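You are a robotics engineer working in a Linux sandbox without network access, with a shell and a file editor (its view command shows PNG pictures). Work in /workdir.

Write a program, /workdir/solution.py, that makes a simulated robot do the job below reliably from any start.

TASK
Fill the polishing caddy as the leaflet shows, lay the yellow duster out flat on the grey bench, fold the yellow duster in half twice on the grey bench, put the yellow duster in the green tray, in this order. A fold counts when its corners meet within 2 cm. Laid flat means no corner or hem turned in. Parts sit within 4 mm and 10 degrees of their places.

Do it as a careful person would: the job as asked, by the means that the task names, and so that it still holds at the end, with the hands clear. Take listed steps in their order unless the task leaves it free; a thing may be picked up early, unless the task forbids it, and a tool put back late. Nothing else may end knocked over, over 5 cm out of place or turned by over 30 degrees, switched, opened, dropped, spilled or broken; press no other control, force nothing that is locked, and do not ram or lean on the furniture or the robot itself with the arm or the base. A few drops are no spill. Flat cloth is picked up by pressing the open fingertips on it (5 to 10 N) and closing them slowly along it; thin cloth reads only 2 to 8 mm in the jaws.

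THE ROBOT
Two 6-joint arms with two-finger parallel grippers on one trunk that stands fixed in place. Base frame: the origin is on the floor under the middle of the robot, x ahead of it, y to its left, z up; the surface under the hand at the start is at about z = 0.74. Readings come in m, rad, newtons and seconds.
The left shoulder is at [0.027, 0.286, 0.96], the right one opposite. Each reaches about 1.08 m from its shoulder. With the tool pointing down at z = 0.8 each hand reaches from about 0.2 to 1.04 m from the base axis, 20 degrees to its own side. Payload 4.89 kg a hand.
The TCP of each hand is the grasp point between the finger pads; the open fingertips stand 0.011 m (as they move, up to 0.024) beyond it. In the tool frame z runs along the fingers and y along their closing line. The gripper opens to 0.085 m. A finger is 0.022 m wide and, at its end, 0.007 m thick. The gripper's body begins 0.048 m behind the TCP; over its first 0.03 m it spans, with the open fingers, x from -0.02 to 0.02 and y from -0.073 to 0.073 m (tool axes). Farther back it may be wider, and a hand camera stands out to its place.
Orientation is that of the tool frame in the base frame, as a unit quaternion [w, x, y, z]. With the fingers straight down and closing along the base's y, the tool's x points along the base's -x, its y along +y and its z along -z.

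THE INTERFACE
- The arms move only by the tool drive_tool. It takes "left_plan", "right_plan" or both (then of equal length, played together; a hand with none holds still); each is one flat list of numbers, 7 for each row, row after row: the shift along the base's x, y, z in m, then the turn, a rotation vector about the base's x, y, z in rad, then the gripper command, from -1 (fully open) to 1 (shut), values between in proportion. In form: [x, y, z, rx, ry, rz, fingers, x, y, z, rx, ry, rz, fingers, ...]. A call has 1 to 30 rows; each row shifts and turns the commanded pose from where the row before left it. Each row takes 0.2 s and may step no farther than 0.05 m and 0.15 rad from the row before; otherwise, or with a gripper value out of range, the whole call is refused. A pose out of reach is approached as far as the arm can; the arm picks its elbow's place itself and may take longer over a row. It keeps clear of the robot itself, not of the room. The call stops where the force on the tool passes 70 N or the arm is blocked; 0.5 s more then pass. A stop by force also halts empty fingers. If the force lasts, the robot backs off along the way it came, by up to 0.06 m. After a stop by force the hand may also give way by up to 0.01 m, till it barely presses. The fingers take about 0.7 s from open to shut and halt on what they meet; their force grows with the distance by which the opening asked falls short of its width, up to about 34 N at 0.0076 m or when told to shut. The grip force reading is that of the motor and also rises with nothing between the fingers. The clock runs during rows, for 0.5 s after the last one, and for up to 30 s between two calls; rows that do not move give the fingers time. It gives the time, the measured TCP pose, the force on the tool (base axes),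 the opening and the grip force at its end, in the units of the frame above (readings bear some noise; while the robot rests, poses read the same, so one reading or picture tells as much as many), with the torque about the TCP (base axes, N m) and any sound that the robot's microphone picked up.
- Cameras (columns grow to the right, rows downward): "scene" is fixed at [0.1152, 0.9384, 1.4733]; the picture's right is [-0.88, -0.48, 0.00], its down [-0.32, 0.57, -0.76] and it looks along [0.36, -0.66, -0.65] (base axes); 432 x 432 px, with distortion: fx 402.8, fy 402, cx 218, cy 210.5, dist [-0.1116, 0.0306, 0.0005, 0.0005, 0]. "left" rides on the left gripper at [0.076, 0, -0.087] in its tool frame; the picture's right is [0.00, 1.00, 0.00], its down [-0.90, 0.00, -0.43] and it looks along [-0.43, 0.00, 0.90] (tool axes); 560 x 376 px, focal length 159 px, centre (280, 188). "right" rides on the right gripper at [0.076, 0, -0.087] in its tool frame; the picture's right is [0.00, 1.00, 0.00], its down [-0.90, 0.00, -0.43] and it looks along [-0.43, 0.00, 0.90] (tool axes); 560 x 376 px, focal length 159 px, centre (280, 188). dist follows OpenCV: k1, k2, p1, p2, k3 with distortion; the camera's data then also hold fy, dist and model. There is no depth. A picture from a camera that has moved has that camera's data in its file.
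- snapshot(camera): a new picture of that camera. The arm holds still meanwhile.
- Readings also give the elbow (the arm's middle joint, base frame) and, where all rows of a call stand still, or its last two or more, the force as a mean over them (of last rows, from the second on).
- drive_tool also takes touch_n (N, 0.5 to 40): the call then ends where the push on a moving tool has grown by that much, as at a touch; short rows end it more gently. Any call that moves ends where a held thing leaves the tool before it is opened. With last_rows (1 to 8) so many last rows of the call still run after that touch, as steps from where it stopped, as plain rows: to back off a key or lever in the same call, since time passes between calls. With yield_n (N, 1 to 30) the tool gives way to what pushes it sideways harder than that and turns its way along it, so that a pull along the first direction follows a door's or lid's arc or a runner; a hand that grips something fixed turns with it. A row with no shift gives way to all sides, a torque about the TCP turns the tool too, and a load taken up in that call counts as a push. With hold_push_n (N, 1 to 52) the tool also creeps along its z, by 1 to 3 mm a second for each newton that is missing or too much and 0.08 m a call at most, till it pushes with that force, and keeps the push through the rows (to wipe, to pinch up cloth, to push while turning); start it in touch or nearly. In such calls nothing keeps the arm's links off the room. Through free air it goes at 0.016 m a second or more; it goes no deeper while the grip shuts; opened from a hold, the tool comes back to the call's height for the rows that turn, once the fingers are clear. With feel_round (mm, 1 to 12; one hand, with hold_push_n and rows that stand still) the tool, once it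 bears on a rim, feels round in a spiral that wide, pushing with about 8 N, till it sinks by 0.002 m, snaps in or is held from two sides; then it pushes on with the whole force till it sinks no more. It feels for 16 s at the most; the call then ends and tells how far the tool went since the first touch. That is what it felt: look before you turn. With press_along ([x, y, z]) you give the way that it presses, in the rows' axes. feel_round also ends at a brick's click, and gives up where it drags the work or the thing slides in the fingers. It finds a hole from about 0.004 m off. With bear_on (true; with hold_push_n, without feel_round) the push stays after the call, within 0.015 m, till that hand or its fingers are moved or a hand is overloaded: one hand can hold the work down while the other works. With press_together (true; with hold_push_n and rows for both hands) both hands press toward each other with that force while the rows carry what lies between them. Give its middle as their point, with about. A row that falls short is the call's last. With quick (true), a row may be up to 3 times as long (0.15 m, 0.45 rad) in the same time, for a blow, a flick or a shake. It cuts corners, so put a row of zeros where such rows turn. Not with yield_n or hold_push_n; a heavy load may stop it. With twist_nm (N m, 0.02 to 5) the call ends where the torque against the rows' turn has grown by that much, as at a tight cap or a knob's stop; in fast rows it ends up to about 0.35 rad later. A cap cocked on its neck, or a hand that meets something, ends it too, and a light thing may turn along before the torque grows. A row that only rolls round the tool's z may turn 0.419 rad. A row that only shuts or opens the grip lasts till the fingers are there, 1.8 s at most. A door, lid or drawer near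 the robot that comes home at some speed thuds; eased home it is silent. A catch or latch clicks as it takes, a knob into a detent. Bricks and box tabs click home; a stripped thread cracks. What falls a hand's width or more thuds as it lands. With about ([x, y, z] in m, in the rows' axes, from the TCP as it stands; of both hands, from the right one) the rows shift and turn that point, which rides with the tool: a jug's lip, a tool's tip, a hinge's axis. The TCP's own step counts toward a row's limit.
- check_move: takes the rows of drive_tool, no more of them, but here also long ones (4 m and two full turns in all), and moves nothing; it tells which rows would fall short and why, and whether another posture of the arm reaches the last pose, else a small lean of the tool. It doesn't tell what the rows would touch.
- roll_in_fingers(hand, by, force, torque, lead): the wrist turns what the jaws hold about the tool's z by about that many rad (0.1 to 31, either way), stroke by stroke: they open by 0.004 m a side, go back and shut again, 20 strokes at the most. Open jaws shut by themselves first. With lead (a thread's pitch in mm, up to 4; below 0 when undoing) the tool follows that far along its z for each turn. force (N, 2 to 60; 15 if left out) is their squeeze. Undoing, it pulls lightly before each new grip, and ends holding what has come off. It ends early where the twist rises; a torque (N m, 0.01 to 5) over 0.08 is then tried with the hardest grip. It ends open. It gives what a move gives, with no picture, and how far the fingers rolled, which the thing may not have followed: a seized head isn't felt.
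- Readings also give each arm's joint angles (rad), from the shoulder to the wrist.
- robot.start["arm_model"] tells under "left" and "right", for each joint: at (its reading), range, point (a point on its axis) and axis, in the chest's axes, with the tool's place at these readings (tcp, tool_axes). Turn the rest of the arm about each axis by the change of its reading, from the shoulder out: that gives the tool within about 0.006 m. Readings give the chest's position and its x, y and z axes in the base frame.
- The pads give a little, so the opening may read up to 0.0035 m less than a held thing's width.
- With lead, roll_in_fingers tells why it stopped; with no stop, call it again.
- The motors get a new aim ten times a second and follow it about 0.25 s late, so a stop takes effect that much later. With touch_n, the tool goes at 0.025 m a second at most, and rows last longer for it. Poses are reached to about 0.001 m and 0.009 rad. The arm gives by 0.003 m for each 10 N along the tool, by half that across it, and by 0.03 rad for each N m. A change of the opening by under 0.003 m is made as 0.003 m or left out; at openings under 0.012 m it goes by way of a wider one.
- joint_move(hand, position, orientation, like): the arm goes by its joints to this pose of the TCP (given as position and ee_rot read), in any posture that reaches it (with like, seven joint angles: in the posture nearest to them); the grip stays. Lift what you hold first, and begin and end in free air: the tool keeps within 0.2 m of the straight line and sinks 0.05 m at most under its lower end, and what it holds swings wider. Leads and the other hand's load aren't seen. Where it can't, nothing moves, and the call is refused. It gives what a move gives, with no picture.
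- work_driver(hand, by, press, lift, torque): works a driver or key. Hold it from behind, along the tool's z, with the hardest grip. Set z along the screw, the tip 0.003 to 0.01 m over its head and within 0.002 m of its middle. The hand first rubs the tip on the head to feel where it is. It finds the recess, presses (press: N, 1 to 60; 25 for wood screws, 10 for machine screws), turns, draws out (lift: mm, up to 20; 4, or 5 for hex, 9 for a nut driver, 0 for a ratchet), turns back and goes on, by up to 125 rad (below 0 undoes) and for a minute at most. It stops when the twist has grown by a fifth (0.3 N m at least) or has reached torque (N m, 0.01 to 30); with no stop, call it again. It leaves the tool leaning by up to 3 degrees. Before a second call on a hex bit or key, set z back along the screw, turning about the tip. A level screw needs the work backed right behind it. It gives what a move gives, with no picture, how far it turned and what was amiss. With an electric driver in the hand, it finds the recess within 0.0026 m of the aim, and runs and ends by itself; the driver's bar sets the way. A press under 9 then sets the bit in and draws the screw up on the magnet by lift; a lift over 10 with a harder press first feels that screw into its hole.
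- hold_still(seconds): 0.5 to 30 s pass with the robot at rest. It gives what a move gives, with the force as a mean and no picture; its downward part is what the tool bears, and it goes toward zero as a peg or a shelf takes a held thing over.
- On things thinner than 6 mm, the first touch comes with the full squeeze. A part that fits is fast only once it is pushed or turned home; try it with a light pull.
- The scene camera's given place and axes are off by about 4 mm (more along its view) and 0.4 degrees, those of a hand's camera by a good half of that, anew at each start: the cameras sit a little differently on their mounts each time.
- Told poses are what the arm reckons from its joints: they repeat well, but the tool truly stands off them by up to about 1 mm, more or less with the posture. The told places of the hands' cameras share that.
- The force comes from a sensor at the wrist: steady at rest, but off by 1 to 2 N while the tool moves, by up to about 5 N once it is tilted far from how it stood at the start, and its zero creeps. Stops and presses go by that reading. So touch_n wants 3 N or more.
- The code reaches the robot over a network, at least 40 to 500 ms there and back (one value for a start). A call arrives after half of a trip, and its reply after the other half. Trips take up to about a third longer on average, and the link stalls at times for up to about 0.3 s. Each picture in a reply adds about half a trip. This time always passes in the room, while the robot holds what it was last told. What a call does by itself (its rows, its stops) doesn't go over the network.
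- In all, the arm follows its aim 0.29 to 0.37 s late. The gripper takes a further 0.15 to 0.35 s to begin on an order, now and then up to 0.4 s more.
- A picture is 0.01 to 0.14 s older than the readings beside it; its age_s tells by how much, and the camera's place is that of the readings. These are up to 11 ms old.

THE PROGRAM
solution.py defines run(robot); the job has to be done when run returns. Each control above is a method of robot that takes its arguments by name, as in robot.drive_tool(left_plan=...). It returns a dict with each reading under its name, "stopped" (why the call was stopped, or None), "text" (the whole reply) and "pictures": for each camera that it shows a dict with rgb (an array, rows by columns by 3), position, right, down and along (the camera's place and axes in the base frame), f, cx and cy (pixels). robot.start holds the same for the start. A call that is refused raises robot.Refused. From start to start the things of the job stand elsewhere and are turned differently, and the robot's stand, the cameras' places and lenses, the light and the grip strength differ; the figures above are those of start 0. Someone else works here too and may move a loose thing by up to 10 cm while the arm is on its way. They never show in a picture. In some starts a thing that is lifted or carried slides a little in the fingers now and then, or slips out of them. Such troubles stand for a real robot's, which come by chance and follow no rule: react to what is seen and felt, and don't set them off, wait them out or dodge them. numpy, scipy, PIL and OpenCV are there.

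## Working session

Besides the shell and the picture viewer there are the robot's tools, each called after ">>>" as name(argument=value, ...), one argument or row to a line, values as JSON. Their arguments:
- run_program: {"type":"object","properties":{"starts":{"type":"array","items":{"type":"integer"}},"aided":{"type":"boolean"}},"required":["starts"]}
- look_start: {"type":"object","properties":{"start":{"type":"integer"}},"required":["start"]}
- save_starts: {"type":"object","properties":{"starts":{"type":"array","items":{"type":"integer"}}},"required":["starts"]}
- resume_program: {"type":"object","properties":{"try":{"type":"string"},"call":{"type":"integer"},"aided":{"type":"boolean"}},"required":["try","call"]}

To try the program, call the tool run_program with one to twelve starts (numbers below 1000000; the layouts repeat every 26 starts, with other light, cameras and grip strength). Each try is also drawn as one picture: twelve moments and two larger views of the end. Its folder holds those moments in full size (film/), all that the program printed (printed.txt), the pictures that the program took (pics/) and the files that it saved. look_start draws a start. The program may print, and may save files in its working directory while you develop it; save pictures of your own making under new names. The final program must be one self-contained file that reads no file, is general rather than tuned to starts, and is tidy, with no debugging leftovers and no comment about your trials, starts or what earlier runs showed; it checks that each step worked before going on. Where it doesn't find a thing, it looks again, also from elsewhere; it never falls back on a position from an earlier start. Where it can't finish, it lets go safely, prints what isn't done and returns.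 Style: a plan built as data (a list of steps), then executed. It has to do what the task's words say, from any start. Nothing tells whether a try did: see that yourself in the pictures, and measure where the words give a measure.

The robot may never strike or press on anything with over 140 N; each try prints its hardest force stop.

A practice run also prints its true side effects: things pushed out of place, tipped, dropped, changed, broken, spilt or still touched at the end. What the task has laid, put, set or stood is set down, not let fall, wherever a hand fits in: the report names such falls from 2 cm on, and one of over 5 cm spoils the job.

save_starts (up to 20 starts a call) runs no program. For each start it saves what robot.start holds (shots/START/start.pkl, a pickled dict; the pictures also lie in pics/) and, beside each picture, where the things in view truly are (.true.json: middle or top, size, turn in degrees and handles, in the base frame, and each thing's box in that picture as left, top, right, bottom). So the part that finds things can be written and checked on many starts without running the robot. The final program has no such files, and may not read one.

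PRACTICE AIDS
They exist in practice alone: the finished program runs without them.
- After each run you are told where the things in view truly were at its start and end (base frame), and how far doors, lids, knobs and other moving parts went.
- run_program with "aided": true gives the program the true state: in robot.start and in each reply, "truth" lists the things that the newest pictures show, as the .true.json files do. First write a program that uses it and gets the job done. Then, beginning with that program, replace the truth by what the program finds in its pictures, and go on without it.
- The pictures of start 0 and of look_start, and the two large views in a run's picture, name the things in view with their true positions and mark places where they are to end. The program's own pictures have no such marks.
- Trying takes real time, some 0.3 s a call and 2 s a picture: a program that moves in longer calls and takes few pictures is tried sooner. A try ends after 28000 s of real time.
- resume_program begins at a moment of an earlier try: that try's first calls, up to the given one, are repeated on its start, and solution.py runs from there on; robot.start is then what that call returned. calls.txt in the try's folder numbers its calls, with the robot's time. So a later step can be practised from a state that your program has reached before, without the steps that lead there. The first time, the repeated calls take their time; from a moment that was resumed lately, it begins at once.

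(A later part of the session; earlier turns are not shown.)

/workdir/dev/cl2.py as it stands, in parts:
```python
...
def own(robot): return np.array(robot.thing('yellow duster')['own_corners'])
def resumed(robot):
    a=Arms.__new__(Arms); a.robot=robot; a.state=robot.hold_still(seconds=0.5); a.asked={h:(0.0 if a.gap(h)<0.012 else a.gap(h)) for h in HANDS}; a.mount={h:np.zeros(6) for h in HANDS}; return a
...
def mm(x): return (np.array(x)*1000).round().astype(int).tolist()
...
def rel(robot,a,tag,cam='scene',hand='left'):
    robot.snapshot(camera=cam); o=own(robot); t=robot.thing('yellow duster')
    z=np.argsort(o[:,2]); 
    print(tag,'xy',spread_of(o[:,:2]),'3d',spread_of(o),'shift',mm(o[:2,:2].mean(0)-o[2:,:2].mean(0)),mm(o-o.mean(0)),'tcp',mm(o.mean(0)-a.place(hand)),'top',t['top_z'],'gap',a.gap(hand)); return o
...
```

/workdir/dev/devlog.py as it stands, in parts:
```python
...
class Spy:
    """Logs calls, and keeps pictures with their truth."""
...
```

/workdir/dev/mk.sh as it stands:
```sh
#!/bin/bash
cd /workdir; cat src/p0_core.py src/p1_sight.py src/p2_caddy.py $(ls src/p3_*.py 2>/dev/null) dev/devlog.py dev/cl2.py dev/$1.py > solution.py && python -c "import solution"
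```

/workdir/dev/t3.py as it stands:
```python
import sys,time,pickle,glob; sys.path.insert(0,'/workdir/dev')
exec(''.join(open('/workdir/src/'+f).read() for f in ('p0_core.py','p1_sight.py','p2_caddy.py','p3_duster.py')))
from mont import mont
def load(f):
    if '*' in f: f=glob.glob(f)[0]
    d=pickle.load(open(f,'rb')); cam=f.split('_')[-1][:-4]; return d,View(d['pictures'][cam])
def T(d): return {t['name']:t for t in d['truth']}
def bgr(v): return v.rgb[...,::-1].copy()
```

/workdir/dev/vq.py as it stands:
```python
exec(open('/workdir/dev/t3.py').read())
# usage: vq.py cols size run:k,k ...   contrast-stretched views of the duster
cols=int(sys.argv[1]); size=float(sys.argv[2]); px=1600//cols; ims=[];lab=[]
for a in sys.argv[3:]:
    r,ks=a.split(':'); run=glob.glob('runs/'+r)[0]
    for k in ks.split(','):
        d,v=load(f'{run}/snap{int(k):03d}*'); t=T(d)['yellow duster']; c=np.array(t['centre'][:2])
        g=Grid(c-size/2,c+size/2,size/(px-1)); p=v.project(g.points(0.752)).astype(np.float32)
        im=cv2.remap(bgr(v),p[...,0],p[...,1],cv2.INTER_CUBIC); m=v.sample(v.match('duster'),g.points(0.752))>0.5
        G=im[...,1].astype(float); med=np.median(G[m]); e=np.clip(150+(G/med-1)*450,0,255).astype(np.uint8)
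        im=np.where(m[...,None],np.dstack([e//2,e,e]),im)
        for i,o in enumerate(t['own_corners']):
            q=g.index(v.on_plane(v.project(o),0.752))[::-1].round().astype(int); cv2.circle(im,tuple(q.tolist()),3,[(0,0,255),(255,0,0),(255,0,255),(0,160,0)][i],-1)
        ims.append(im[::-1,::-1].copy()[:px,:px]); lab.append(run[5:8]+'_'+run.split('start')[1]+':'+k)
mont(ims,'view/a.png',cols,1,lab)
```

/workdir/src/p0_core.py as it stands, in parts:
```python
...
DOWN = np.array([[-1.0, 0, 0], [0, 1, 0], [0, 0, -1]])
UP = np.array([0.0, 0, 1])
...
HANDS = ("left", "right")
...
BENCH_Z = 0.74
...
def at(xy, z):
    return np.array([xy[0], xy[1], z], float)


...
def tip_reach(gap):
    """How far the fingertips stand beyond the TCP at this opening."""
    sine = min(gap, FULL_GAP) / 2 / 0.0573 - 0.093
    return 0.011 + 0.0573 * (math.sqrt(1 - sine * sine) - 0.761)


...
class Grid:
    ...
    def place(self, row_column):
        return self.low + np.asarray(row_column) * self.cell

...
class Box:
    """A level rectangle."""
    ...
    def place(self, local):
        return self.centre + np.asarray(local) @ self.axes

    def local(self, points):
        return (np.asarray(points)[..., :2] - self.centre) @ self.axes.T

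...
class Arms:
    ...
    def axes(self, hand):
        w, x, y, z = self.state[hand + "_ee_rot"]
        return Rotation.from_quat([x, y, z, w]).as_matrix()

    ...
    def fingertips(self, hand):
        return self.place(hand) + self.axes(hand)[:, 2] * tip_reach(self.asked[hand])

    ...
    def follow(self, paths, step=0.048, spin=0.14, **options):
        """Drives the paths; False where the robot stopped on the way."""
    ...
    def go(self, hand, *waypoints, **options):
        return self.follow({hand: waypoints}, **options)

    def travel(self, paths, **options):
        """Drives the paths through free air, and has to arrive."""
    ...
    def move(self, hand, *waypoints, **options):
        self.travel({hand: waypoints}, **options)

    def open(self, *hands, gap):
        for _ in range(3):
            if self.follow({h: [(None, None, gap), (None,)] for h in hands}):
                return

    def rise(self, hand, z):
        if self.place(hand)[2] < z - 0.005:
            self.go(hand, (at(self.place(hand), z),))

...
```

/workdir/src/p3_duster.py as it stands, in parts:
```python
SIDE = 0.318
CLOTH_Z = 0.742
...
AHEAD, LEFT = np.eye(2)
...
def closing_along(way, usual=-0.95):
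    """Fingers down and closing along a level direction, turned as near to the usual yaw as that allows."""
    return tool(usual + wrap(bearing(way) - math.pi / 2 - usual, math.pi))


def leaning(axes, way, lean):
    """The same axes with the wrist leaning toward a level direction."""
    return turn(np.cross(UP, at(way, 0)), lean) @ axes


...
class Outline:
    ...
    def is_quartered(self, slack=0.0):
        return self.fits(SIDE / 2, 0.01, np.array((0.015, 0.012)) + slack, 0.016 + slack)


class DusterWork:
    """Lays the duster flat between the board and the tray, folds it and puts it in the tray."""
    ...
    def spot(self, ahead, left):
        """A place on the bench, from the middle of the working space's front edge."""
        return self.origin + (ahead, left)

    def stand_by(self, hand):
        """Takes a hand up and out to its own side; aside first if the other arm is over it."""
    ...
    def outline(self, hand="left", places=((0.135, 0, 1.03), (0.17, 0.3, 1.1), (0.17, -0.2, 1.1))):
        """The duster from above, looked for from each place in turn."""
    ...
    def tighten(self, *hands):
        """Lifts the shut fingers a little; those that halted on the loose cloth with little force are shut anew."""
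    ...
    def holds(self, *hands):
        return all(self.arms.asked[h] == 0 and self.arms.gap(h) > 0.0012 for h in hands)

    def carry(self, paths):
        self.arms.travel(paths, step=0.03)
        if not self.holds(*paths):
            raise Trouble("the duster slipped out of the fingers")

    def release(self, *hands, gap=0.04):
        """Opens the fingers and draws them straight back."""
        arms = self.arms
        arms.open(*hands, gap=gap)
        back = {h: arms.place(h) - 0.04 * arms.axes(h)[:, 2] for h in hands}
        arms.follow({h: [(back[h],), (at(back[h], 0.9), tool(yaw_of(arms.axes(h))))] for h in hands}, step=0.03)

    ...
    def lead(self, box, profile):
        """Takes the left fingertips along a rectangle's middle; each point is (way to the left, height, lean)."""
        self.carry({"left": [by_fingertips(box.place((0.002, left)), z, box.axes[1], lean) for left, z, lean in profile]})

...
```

View /workdir/view/a.png

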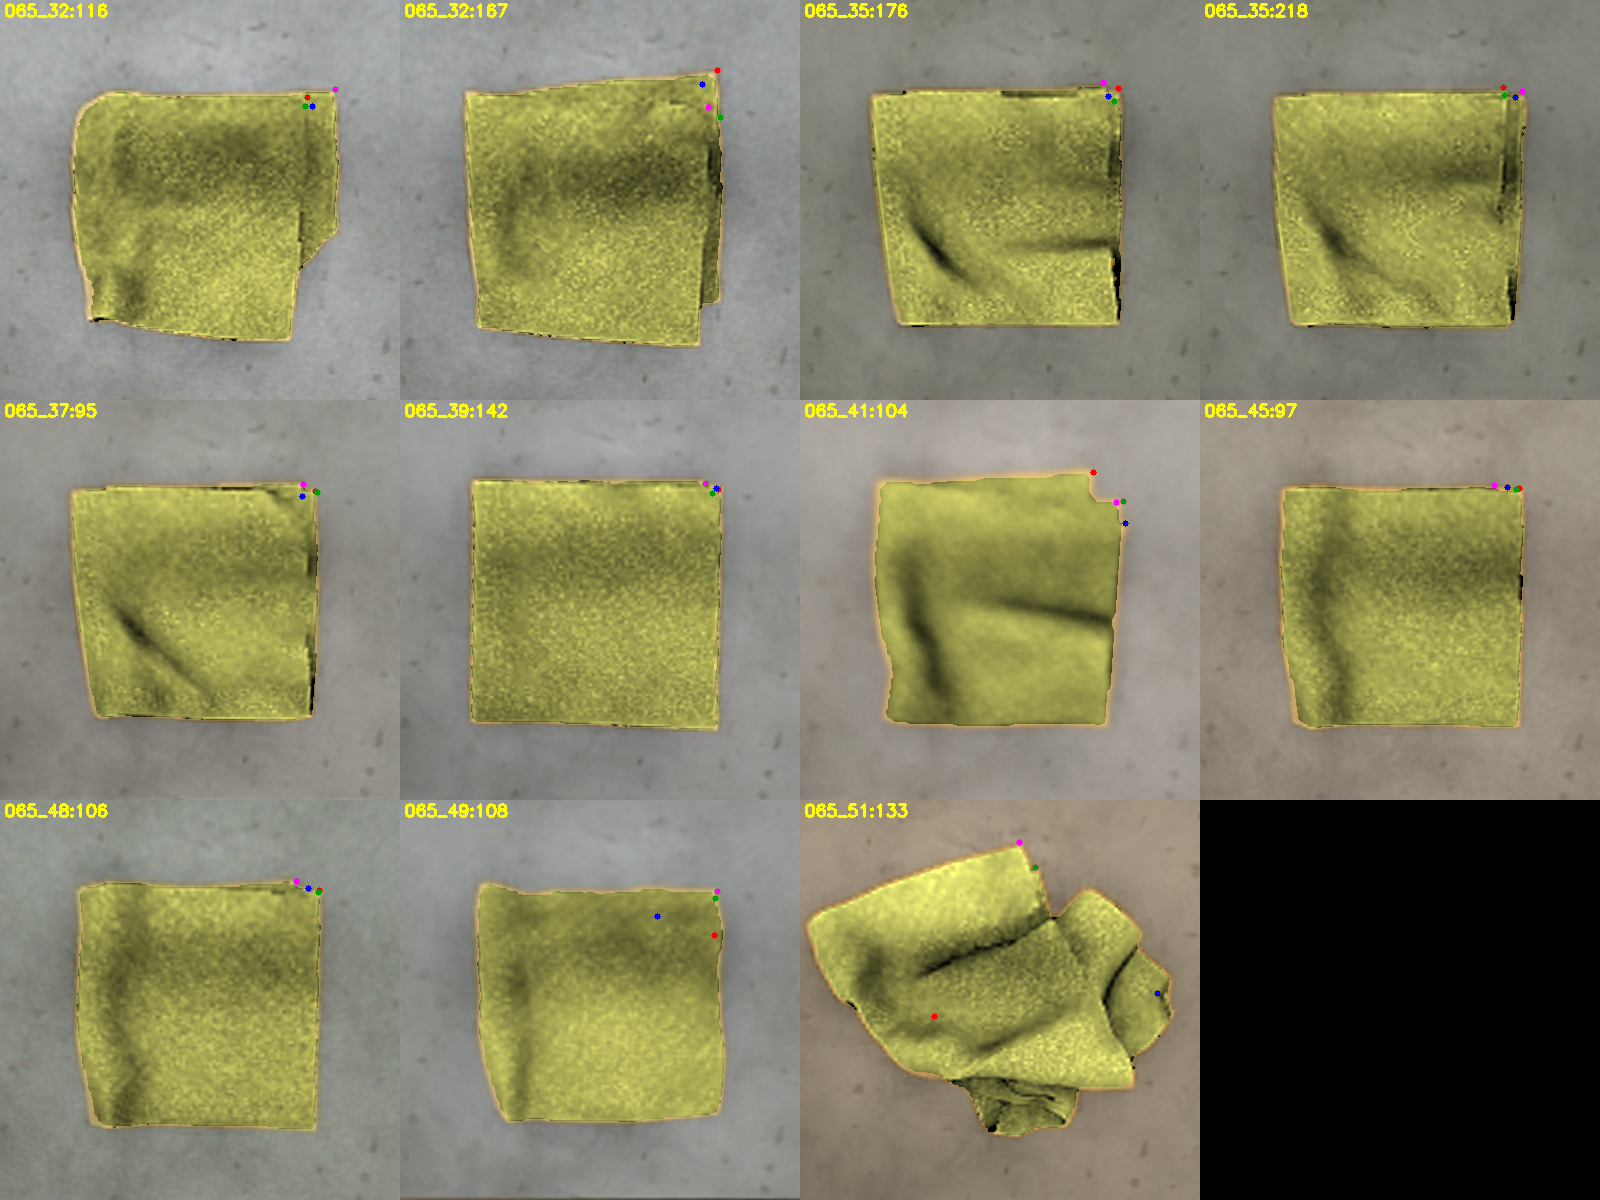

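```bash
cd /workdir; cat > dev/exp37.py <<'EOF'
def h2_paths(d,box,gap,splay,start=-0.165):
    half=box.size[0]/2-0.018
    out={'left':1,'right':-1}
    spots={h:box.place((out[h]*half,0)) for h in HANDS}
    def pose(h,xy,z,lean,way=LEFT,g=0.0):
        ahead=np.array([way[1],-way[0]])
        ax=leaning(leaning(closing_along(way),ahead*out[h],splay[h]),way,lean)
        return (at(xy,z)-ax[:,2]*tip_reach(g),ax)
    x0=box.centre[0]-d.origin[0]
    starts={h:d.spot(x0+out[h]*(half-0.002),start) for h in HANDS}
    touch=CLOTH_Z+SIDE/2+0.02-0.27*gap-0.024
    prof=[(0,touch+0.018,0.2)]*4+[(0.05,touch-0.024,0.2),(0.12,touch-0.034,0.3),(0.22,0.765,0.6),(0.245,0.756,0.6)]
    app={h:[(*pose(h,spots[h],0.86,0,box.axes[1],gap),gap),pose(h,spots[h],0.76,0,box.axes[1],gap)] for h in HANDS}
    car={h:[pose(h,spots[h],0.84,0,box.axes[1]),pose(h,(spots[h]+starts[h])/2,touch+0.02,0)]+[pose(h,starts[h]+LEFT*r,z,l) for r,z,l in prof] for h in HANDS}
    return app,car
def why(a,paths):
    rows=a.rows(paths,step=0.25,spin=0.6)
    try: t=a.robot.check_move(**{h+"_plan":sum(r,[]) for h,r in rows.items()})['text']
    except Exception as e: return str(e)[:200]
    return 'ok' if 'short' not in t else t[:260].replace('\n',' ')
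def run(robot):
    robot=Spy(robot); a=resumed(robot); d=DusterWork(a,None)
    d.origin=o0=np.array([0.445,0.097]); d.stand_by('right')
    box=d.outline().box; rel(robot,a,'begin','left'); print(mm(box.centre),mm(box.size))
    gap=0.065; best=None
    for sp in ((0.15,0.15),(0.25,0.25),(0.35,0.35),(0.45,0.45),(0.55,0.55),(0.3,0.55)):
        res=[]
        for o in ((0.445,0.097),(0.445,0.295),(0.395,0.295),(0.395,0.095)):
            d.origin=np.array(o); b=Box(box.centre-o0+o,box.yaw,box.size)
            app,car=h2_paths(d,b,gap,dict(zip(HANDS,sp)))
            res.append(why(a,{h:app[h]+car[h] for h in HANDS}))
        print(sp,res)
        if best is None and res[0]=='ok': best=sp
    d.origin=o0
    if best is None: return
    best=tuple(max(b,0.3) for b in best); print('use',best)
    app,car=h2_paths(d,box,gap,dict(zip(HANDS,best)))
    a.travel(app)
    a.follow({h:[(a.place(h)-0.03*UP,)] for h in HANDS},touch_n=4); print('touch',[mm(a.fingertips(h)) for h in HANDS])
    closing=[(None,None,g) for g in np.linspace(gap,0,math.ceil(gap/0.015)+1)]
    a.follow({h:[(None,),(None,),*closing,(None,)] for h in HANDS},hold_push_n=7); print([a.gap(h) for h in HANDS])
    d.tighten(*HANDS); print([a.gap(h) for h in HANDS]); robot.snapshot(camera='scene')
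    d.carry({h:car[h][:6] for h in HANDS}); rel(robot,a,'hang')
    d.carry({h:car[h][6:] for h in HANDS}); rel(robot,a,'down')
    a.open(*HANDS,gap=0.022); back={h:a.place(h)-0.04*a.axes(h)[:,2] for h in HANDS}
    a.follow({h:[(back[h],),(at(back[h],0.9),)] for h in HANDS},step=0.03); print([mm(a.place(h)) for h in HANDS])
    a.go('right',(at(d.spot(0.0,-0.2),0.95),DOWN)); d.stand_by('right')
    s=d.outline(); rel(robot,a,'end','left'); print(mm(s.box.centre),mm(s.box.size),s.is_quartered())
EOF
bash dev/mk.sh exp37
```

```text
(no output)
```

>>> resume_program(
  try="041_start11",
  call=210,
  aided=true,
)

```text
start 11: the program ran to its end; ended at 493 s after 46 calls; force stops 0; side effects: none; picture: runs/079_start11/film.png
truly, at the start (base frame, m): green wax tin middle [0.564, -0.113, 0.767], turned 115.0 degrees; steel wool roll middle [0.527, -0.213, 0.773], turned -90.0 degrees; red touch-up pot middle [0.505, -0.281, 0.769], turned 140.0 degrees; cream touch-up pot middle [0.5, -0.404, 0.756], turned -1.0 degrees; blue polish bottle middle [0.635, -0.171, 0.797], turned -71.0 degrees; orange oil bottle middle [0.572, -0.361, 0.795], turned 58.0 degrees; round dusting brush middle [0.61, -0.31, 0.801], turned -90.0 degrees; yellow duster middle [0.645, 0.101, 0.762], its own corners [[0.706, 0.128, 0.744], [0.728, 0.044, 0.742], [0.65, 0.128, 0.789], [0.571, 0.176, 0.746]], 20% lying open; grey bench top [0.845, 0.1, 0.74], turned -90.0 degrees; duster tray top [0.655, 0.464, 0.744], turned -92.0 degrees; caddy board middle [0.655, -0.23, 0.751], turned -90.0 degrees; polishing caddy middle [0.74, -0.23, 0.761], turned -90.0 degrees
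truly, at the end (base frame, m): green wax tin middle [0.564, -0.113, 0.767], turned 115.0 degrees; steel wool roll middle [0.527, -0.213, 0.773], turned -90.0 degrees; red touch-up pot middle [0.505, -0.281, 0.769], turned 140.0 degrees; cream touch-up pot middle [0.5, -0.404, 0.756], turned -1.0 degrees; blue polish bottle middle [0.635, -0.171, 0.797], turned -71.0 degrees; orange oil bottle middle [0.572, -0.361, 0.795], turned 58.0 degrees; round dusting brush middle [0.61, -0.31, 0.801], turned -90.0 degrees; yellow duster middle [0.583, 0.122, 0.745], its own corners [[0.666, 0.062, 0.741], [0.622, 0.023, 0.741], [0.659, 0.043, 0.741], [0.66, 0.051, 0.748]], 27% lying open; grey bench top [0.845, 0.1, 0.74], turned -90.0 degrees; duster tray top [0.655, 0.464, 0.744], turned -92.0 degrees; caddy board middle [0.655, -0.23, 0.751], turned -90.0 degrees; polishing caddy middle [0.74, -0.23, 0.761], turned -90.0 degrees; caddy leaflet middle [0.986, 0.111, 0.873], turned -104.0 degrees
 clear posture reaches the last pose from here)', 'ok']
(0.35, 0.35) ['ok', 'right hand would fall short: row 13, 14 (row 13: joint 3 at its end (1 is at the shoulder); short by 0.056 m and 0.122 rad; no clear posture reaches the last pose from here)', 'right hand would fall short: row 13, 14 (row 13: joint 3 at its end (1 is at the shoulder); short by 0.04 m and 0.087 rad; no clear posture reaches the last pose from here)', 'ok']
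(0.45, 0.45) ['ok', 'right hand would fall short: row 13, 14 (row 13: joint 3 at its end (1 is at the shoulder); short by 0.041 m and 0.087 rad; no clear posture reaches the last pose from here)', 'right hand would fall short: row 13, 14 (row 13: joint 3 at its end (1 is at the shoulder); short by 0.027 m and 0.07 rad; no clear posture reaches the last pose from here; it does with the tool turned by [0.332, -0.209, 0.349] rad about the base axes)', 'ok']
(0.55, 0.55) ['ok', 'right hand would fall short: row 13, 14 (row 13: joint 3 at its end (1 is at the shoulder); short by 0.027 m and 0.07 rad; no clear posture reaches the last pose from here; it does with the tool turned by [0.314, -0.192, 0.367] rad about the base axes)', 'right hand would fall short: row 13, 14 (row 13: joint 3 at its end (1 is at the shoulder); short by 0.013 m and 0.035 rad; no clear posture reaches the last pose from here; it does with the tool turned by [0.454, 0.157, 0.227] rad about the base axes)', 'ok']
(0.3, 0.55) ['ok', 'right hand would fall short: row 13, 14 (row 13: joint 3 at its end (1 is at the shoulder); short by 0.027 m and 0.07 rad; no clear posture reaches the last pose from here; it does with the tool turned by [0.314, -0.192, 0.367] rad about the base axes)', 'right hand would fall short: row 13, 14 (row 13: joint 3 at its end (1 is at the shoulder); short by 0.013 m and 0.035 rad; no clear posture reaches the last pose from here; it does with the tool turned by [0.454, 0.157, 0.227] rad about the base axes)', 'ok']
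use (0.3, 0.3)
touch [[644, 99, 745], [519, 98, 744]]
[0.0068, 0.0068]
[0.004, 0.0068]
hang xy 43 3d 54 shift [-17, 11] [[10, 0, 11], [-28, 11, -21], [8, 2, 0], [8, -13, 11]] tcp [0, -2, -159] top 0.913 gap 0.004
down xy 59 3d 59 shift [-15, -5] [[14, 17, -2], [-30, -22, -2], [7, -2, -2], [8, 6, 5]] tcp [3, -146, -32] top 0.772 gap 0.004
[[661, 212, 901], [501, 212, 900]]
end xy 59 3d 59 shift [-15, -5] [[14, 17, -2], [-30, -22, -2], [7, -2, -2], [8, 6, 5]] tcp [-5, -52, -287] top 0.764 gap 0.0851
[576, 116] [171, 175] False
```

```bash
cd /workdir; head -3 runs/079_start11/printed.txt | cut -c1-1200; ls runs/079_start11/*.pkl; python - <<'EOF'
import pickle,cv2,numpy as np,glob
ims=[]
for f in sorted(glob.glob('runs/079_start11/snap*_scene.pkl')):
    d=pickle.load(open(f,'rb')); im=np.array(d['pictures']['scene']['rgb'])[...,::-1]
    ims.append(cv2.resize(im[110:330,130:350],(560,560),interpolation=cv2.INTER_CUBIC))
cv2.imwrite('view/b.png',np.hstack(ims))
EOF
python dev/vq.py 2 0.36 '079*:2,7'
```

```text
begin xy 318 3d 318 shift [-1, 316] [[1, 157, -2], [-2, 159, -2], [0, -159, -2], [0, -157, 5]] tcp [3, -1, -287] top 0.75 gap 0.0851
[581, 99] [161, 318]
(0.15, 0.15) ['right hand would fall short: row 12, 13 (row 12: the arm would meet the other arm; short by 0.104 m and 0.227 rad; another posture of the arm reaches the last pose)', 'right hand would fall short: row 3, 11, 12, 13, 14 (row 3: the arm would meet the other arm; short by 0.032 m and 0.0 rad; no clear posture reaches the last pose from here)', 'left hand would fall short: row 3, 11, 12, 13 (row 3: the arm would meet the other arm; short by 0.01 m and 0.0 rad; another posture of the arm reaches the last pose) right hand would fall short: row 13, 14 (row 13: the arm would meet the other arm; short by 0',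 'left hand would fall short: row 12 (row 12: the arm would meet the other arm; short by 0.099 m and 0.209 rad; another posture of the arm reaches the last pose)']
runs/079_start11/snap001_left.pkl
runs/079_start11/snap002_left.pkl
runs/079_start11/snap003_scene.pkl
runs/079_start11/snap004_scene.pkl
runs/079_start11/snap005_scene.pkl
runs/079_start11/snap006_left.pkl
runs/079_start11/snap007_left.pkl
```

View /workdir/view/b.png

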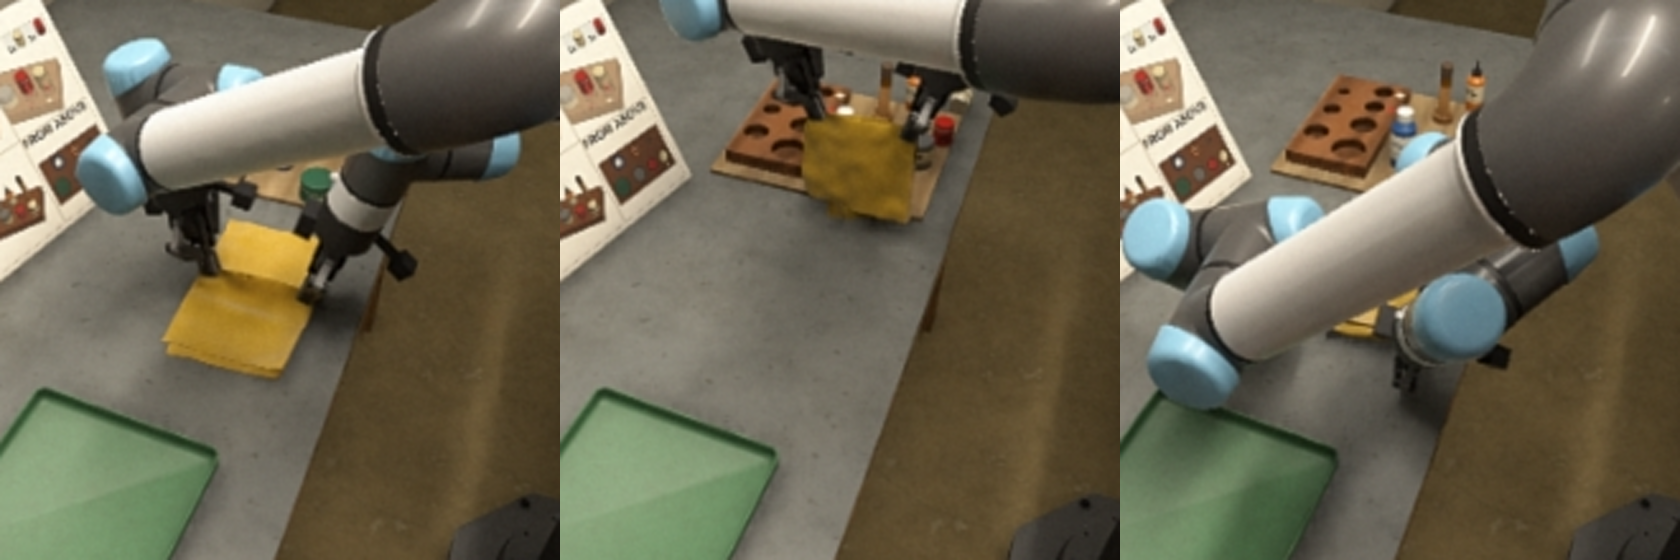

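View /workdir/view/a.png

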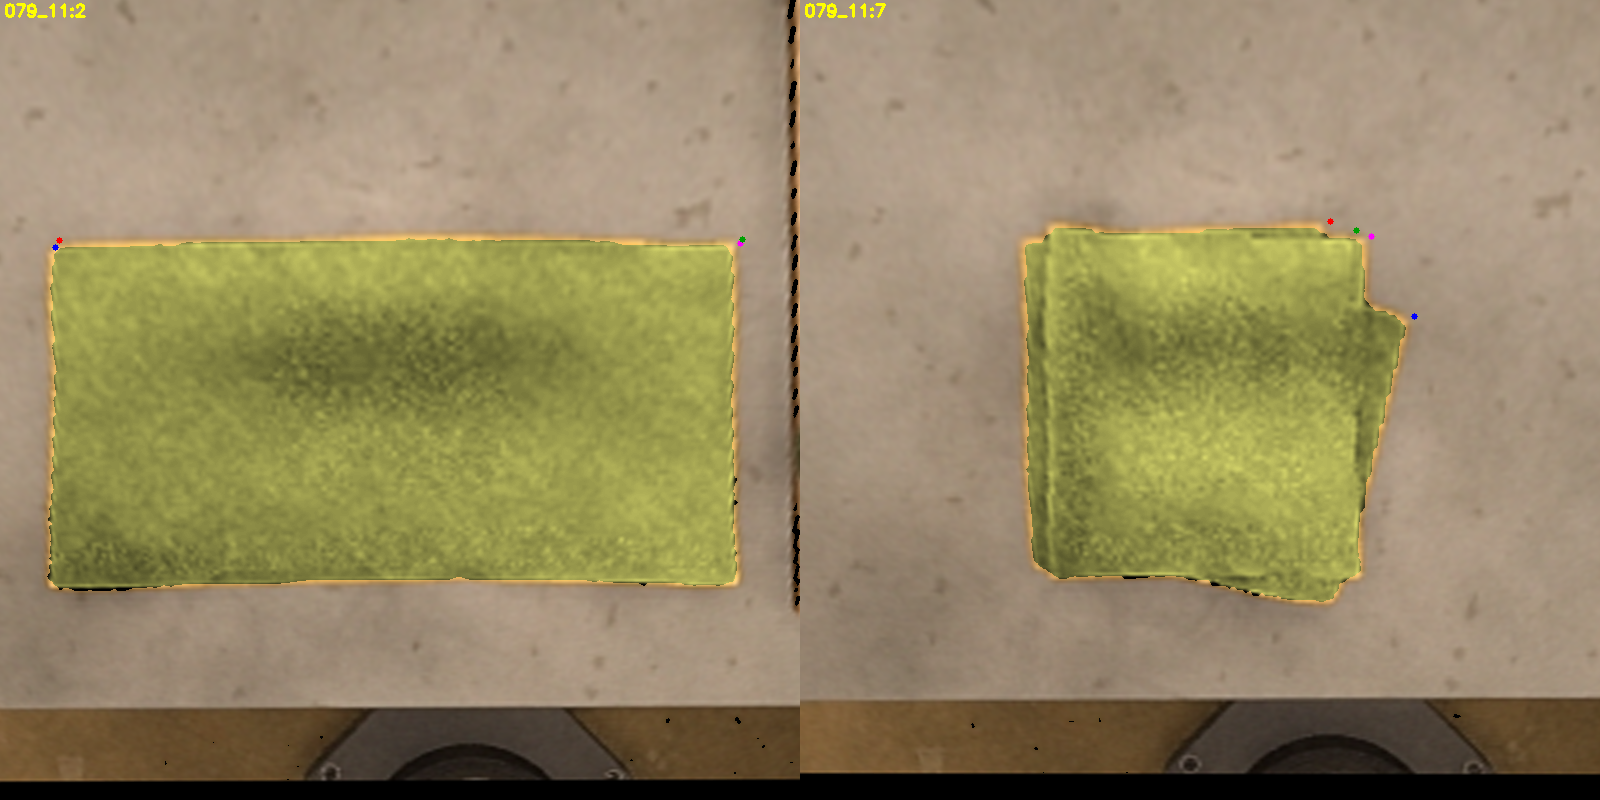

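```bash
cd /workdir; cat > dev/exp38.py <<'EOF'
def edge_pinch(a,d,box,gap,outer,lean,push=7):
    h='left'; way=at(box.axes[1],0); axes=leaning(closing_along(way),way,lean)
    mid=at(box.place((0.002,box.size[1]/2+outer-gap/2)),BENCH_Z)-axes[:,2]*tip_reach(gap)
    a.move(h,(mid+0.1*UP,axes,gap),(mid+0.014*UP,))
    a.go(h,(mid-0.005*UP,),touch_n=4)
    cl=[(a.place(h)-way*(gap-g)/2,None,g) for g in np.linspace(gap,0,4)]
    a.go(h,(None,),(None,),*cl,(None,),hold_push_n=push); g=a.gap(h); tq=a.state['left_torque']
    d.tighten(h); return g,a.gap(h)
def run(robot):
    robot=Spy(robot); a=resumed(robot); d=DusterWork(a,None); h='left'
    d.origin=np.array([0.445,0.097]); a.rise('right',0.95); a.go('right',((0.45,-0.45,1.05),DOWN))
    V=[[(0.03,0.005,0.1),(0.036,0.005,0.15),(0.024,0.004,0.08),(0.03,0.005,0.04),(0.03,0.005,0.1),(0.03,0.005,0.2)]][0]
    for gap,outer,lean in V:
        box=d.outline().box; o=own(robot)
        print('--',gap,outer,lean,mm(box.centre),mm(box.size),mm(o[0]-o[1]),mm(o[2]-o[3]))
        print('gap',edge_pinch(a,d,box,gap,outer,lean))
        if not d.holds(h): d.release(h); continue
        held=box.local(a.fingertips(h))[1]; robot.snapshot(camera='left')
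        d.lead(box,[(held-0.015,0.79,0.1),(held-0.045,0.83,0.0)]); robot.snapshot(camera='left'); print('held',round(held,3),mm(own(robot)[:2]-a.place(h)),a.gap(h))
        d.lead(box,[(held-0.012,0.785,0.3),(held+0.002,0.752,0.5)]); d.release(h,gap=0.022)
    box=d.outline().box; o=own(robot); print(mm(box.centre),mm(box.size),mm(o[0]-o[1]),mm(o[2]-o[3]))
EOF
bash dev/mk.sh exp38
```

```text
(no output)
```

>>> resume_program(
  try="041_start11",
  call=210,
  aided=true,
)

```text
start 11: the program ran to its end; ended at 564 s after 82 calls; force stops 0; side effects: none; picture: runs/080_start11/film.png
truly, at the start (base frame, m): green wax tin middle [0.564, -0.113, 0.767], turned 115.0 degrees; steel wool roll middle [0.527, -0.213, 0.773], turned -90.0 degrees; red touch-up pot middle [0.505, -0.281, 0.769], turned 140.0 degrees; cream touch-up pot middle [0.5, -0.404, 0.756], turned -1.0 degrees; blue polish bottle middle [0.635, -0.171, 0.797], turned -71.0 degrees; orange oil bottle middle [0.572, -0.361, 0.795], turned 58.0 degrees; round dusting brush middle [0.61, -0.31, 0.801], turned -90.0 degrees; yellow duster middle [0.645, 0.101, 0.762], its own corners [[0.706, 0.128, 0.744], [0.728, 0.044, 0.742], [0.65, 0.128, 0.789], [0.571, 0.176, 0.746]], 20% lying open; grey bench top [0.845, 0.1, 0.74], turned -90.0 degrees; duster tray top [0.655, 0.464, 0.744], turned -92.0 degrees; caddy board middle [0.655, -0.23, 0.751], turned -90.0 degrees; polishing caddy middle [0.74, -0.23, 0.761], turned -90.0 degrees
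truly, at the end (base frame, m): green wax tin middle [0.564, -0.113, 0.767], turned 115.0 degrees; steel wool roll middle [0.527, -0.213, 0.773], turned -90.0 degrees; red touch-up pot middle [0.505, -0.281, 0.769], turned 140.0 degrees; cream touch-up pot middle [0.5, -0.404, 0.756], turned -1.0 degrees; blue polish bottle middle [0.635, -0.171, 0.797], turned -71.0 degrees; orange oil bottle middle [0.572, -0.361, 0.795], turned 58.0 degrees; round dusting brush middle [0.61, -0.31, 0.801], turned -90.0 degrees; yellow duster middle [0.584, 0.102, 0.742], its own corners [[0.651, 0.26, 0.742], [0.656, 0.259, 0.741], [0.659, -0.055, 0.741], [0.659, -0.052, 0.747]], 52% lying open; grey bench top [0.845, 0.1, 0.74], turned -90.0 degrees; duster tray top [0.655, 0.464, 0.744], turned -92.0 degrees; caddy leaflet middle [0.986, 0.111, 0.873], turned -104.0 degrees; caddy board middle [0.655, -0.23, 0.751], turned -90.0 degrees; polishing caddy middle [0.74, -0.23, 0.761], turned -90.0 degrees
-- 0.03 0.005 0.1 [581, 98] [161, 318] [3, -2, 0] [0, -2, -7]
gap (0.0015, 0.0015)
held 0.134 [[60, 40, -50], [71, 66, -113]] 0.0015
-- 0.036 0.005 0.15 [581, 98] [160, 319] [-1, -2, 2] [0, -2, -7]
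gap (0.0015, 0.0015)
held 0.128 [[64, 35, -27], [69, 71, -114]] 0.0015
-- 0.024 0.004 0.08 [581, 97] [161, 316] [1, -1, 2] [0, -2, -7]
gap (0.0015, 0.0015)
held 0.138 [[65, 33, -31], [74, 63, -114]] 0.0015
-- 0.03 0.005 0.04 [581, 99] [159, 319] [-1, -1, 2] [0, -3, -7]
gap (0.0015, 0.0015)
held 0.134 [[59, 39, -33], [75, 70, -115]] 0.0015
-- 0.03 0.005 0.1 [581, 102] [158, 319] [-2, 1, 1] [-1, -3, -6]
gap (0.0015, 0.0015)
held 0.135 [[66, 32, -26], [72, 67, -114]] 0.0015
-- 0.03 0.005 0.2 [579, 105] [157, 320] [-3, 2, 1] [0, -3, -6]
gap (0.0015, 0.0015)
held 0.135 [[64, 32, -39], [73, 64, -114]] 0.0015
[580, 105] [158, 320] [-5, 1, 1] [0, -3, -6]
```

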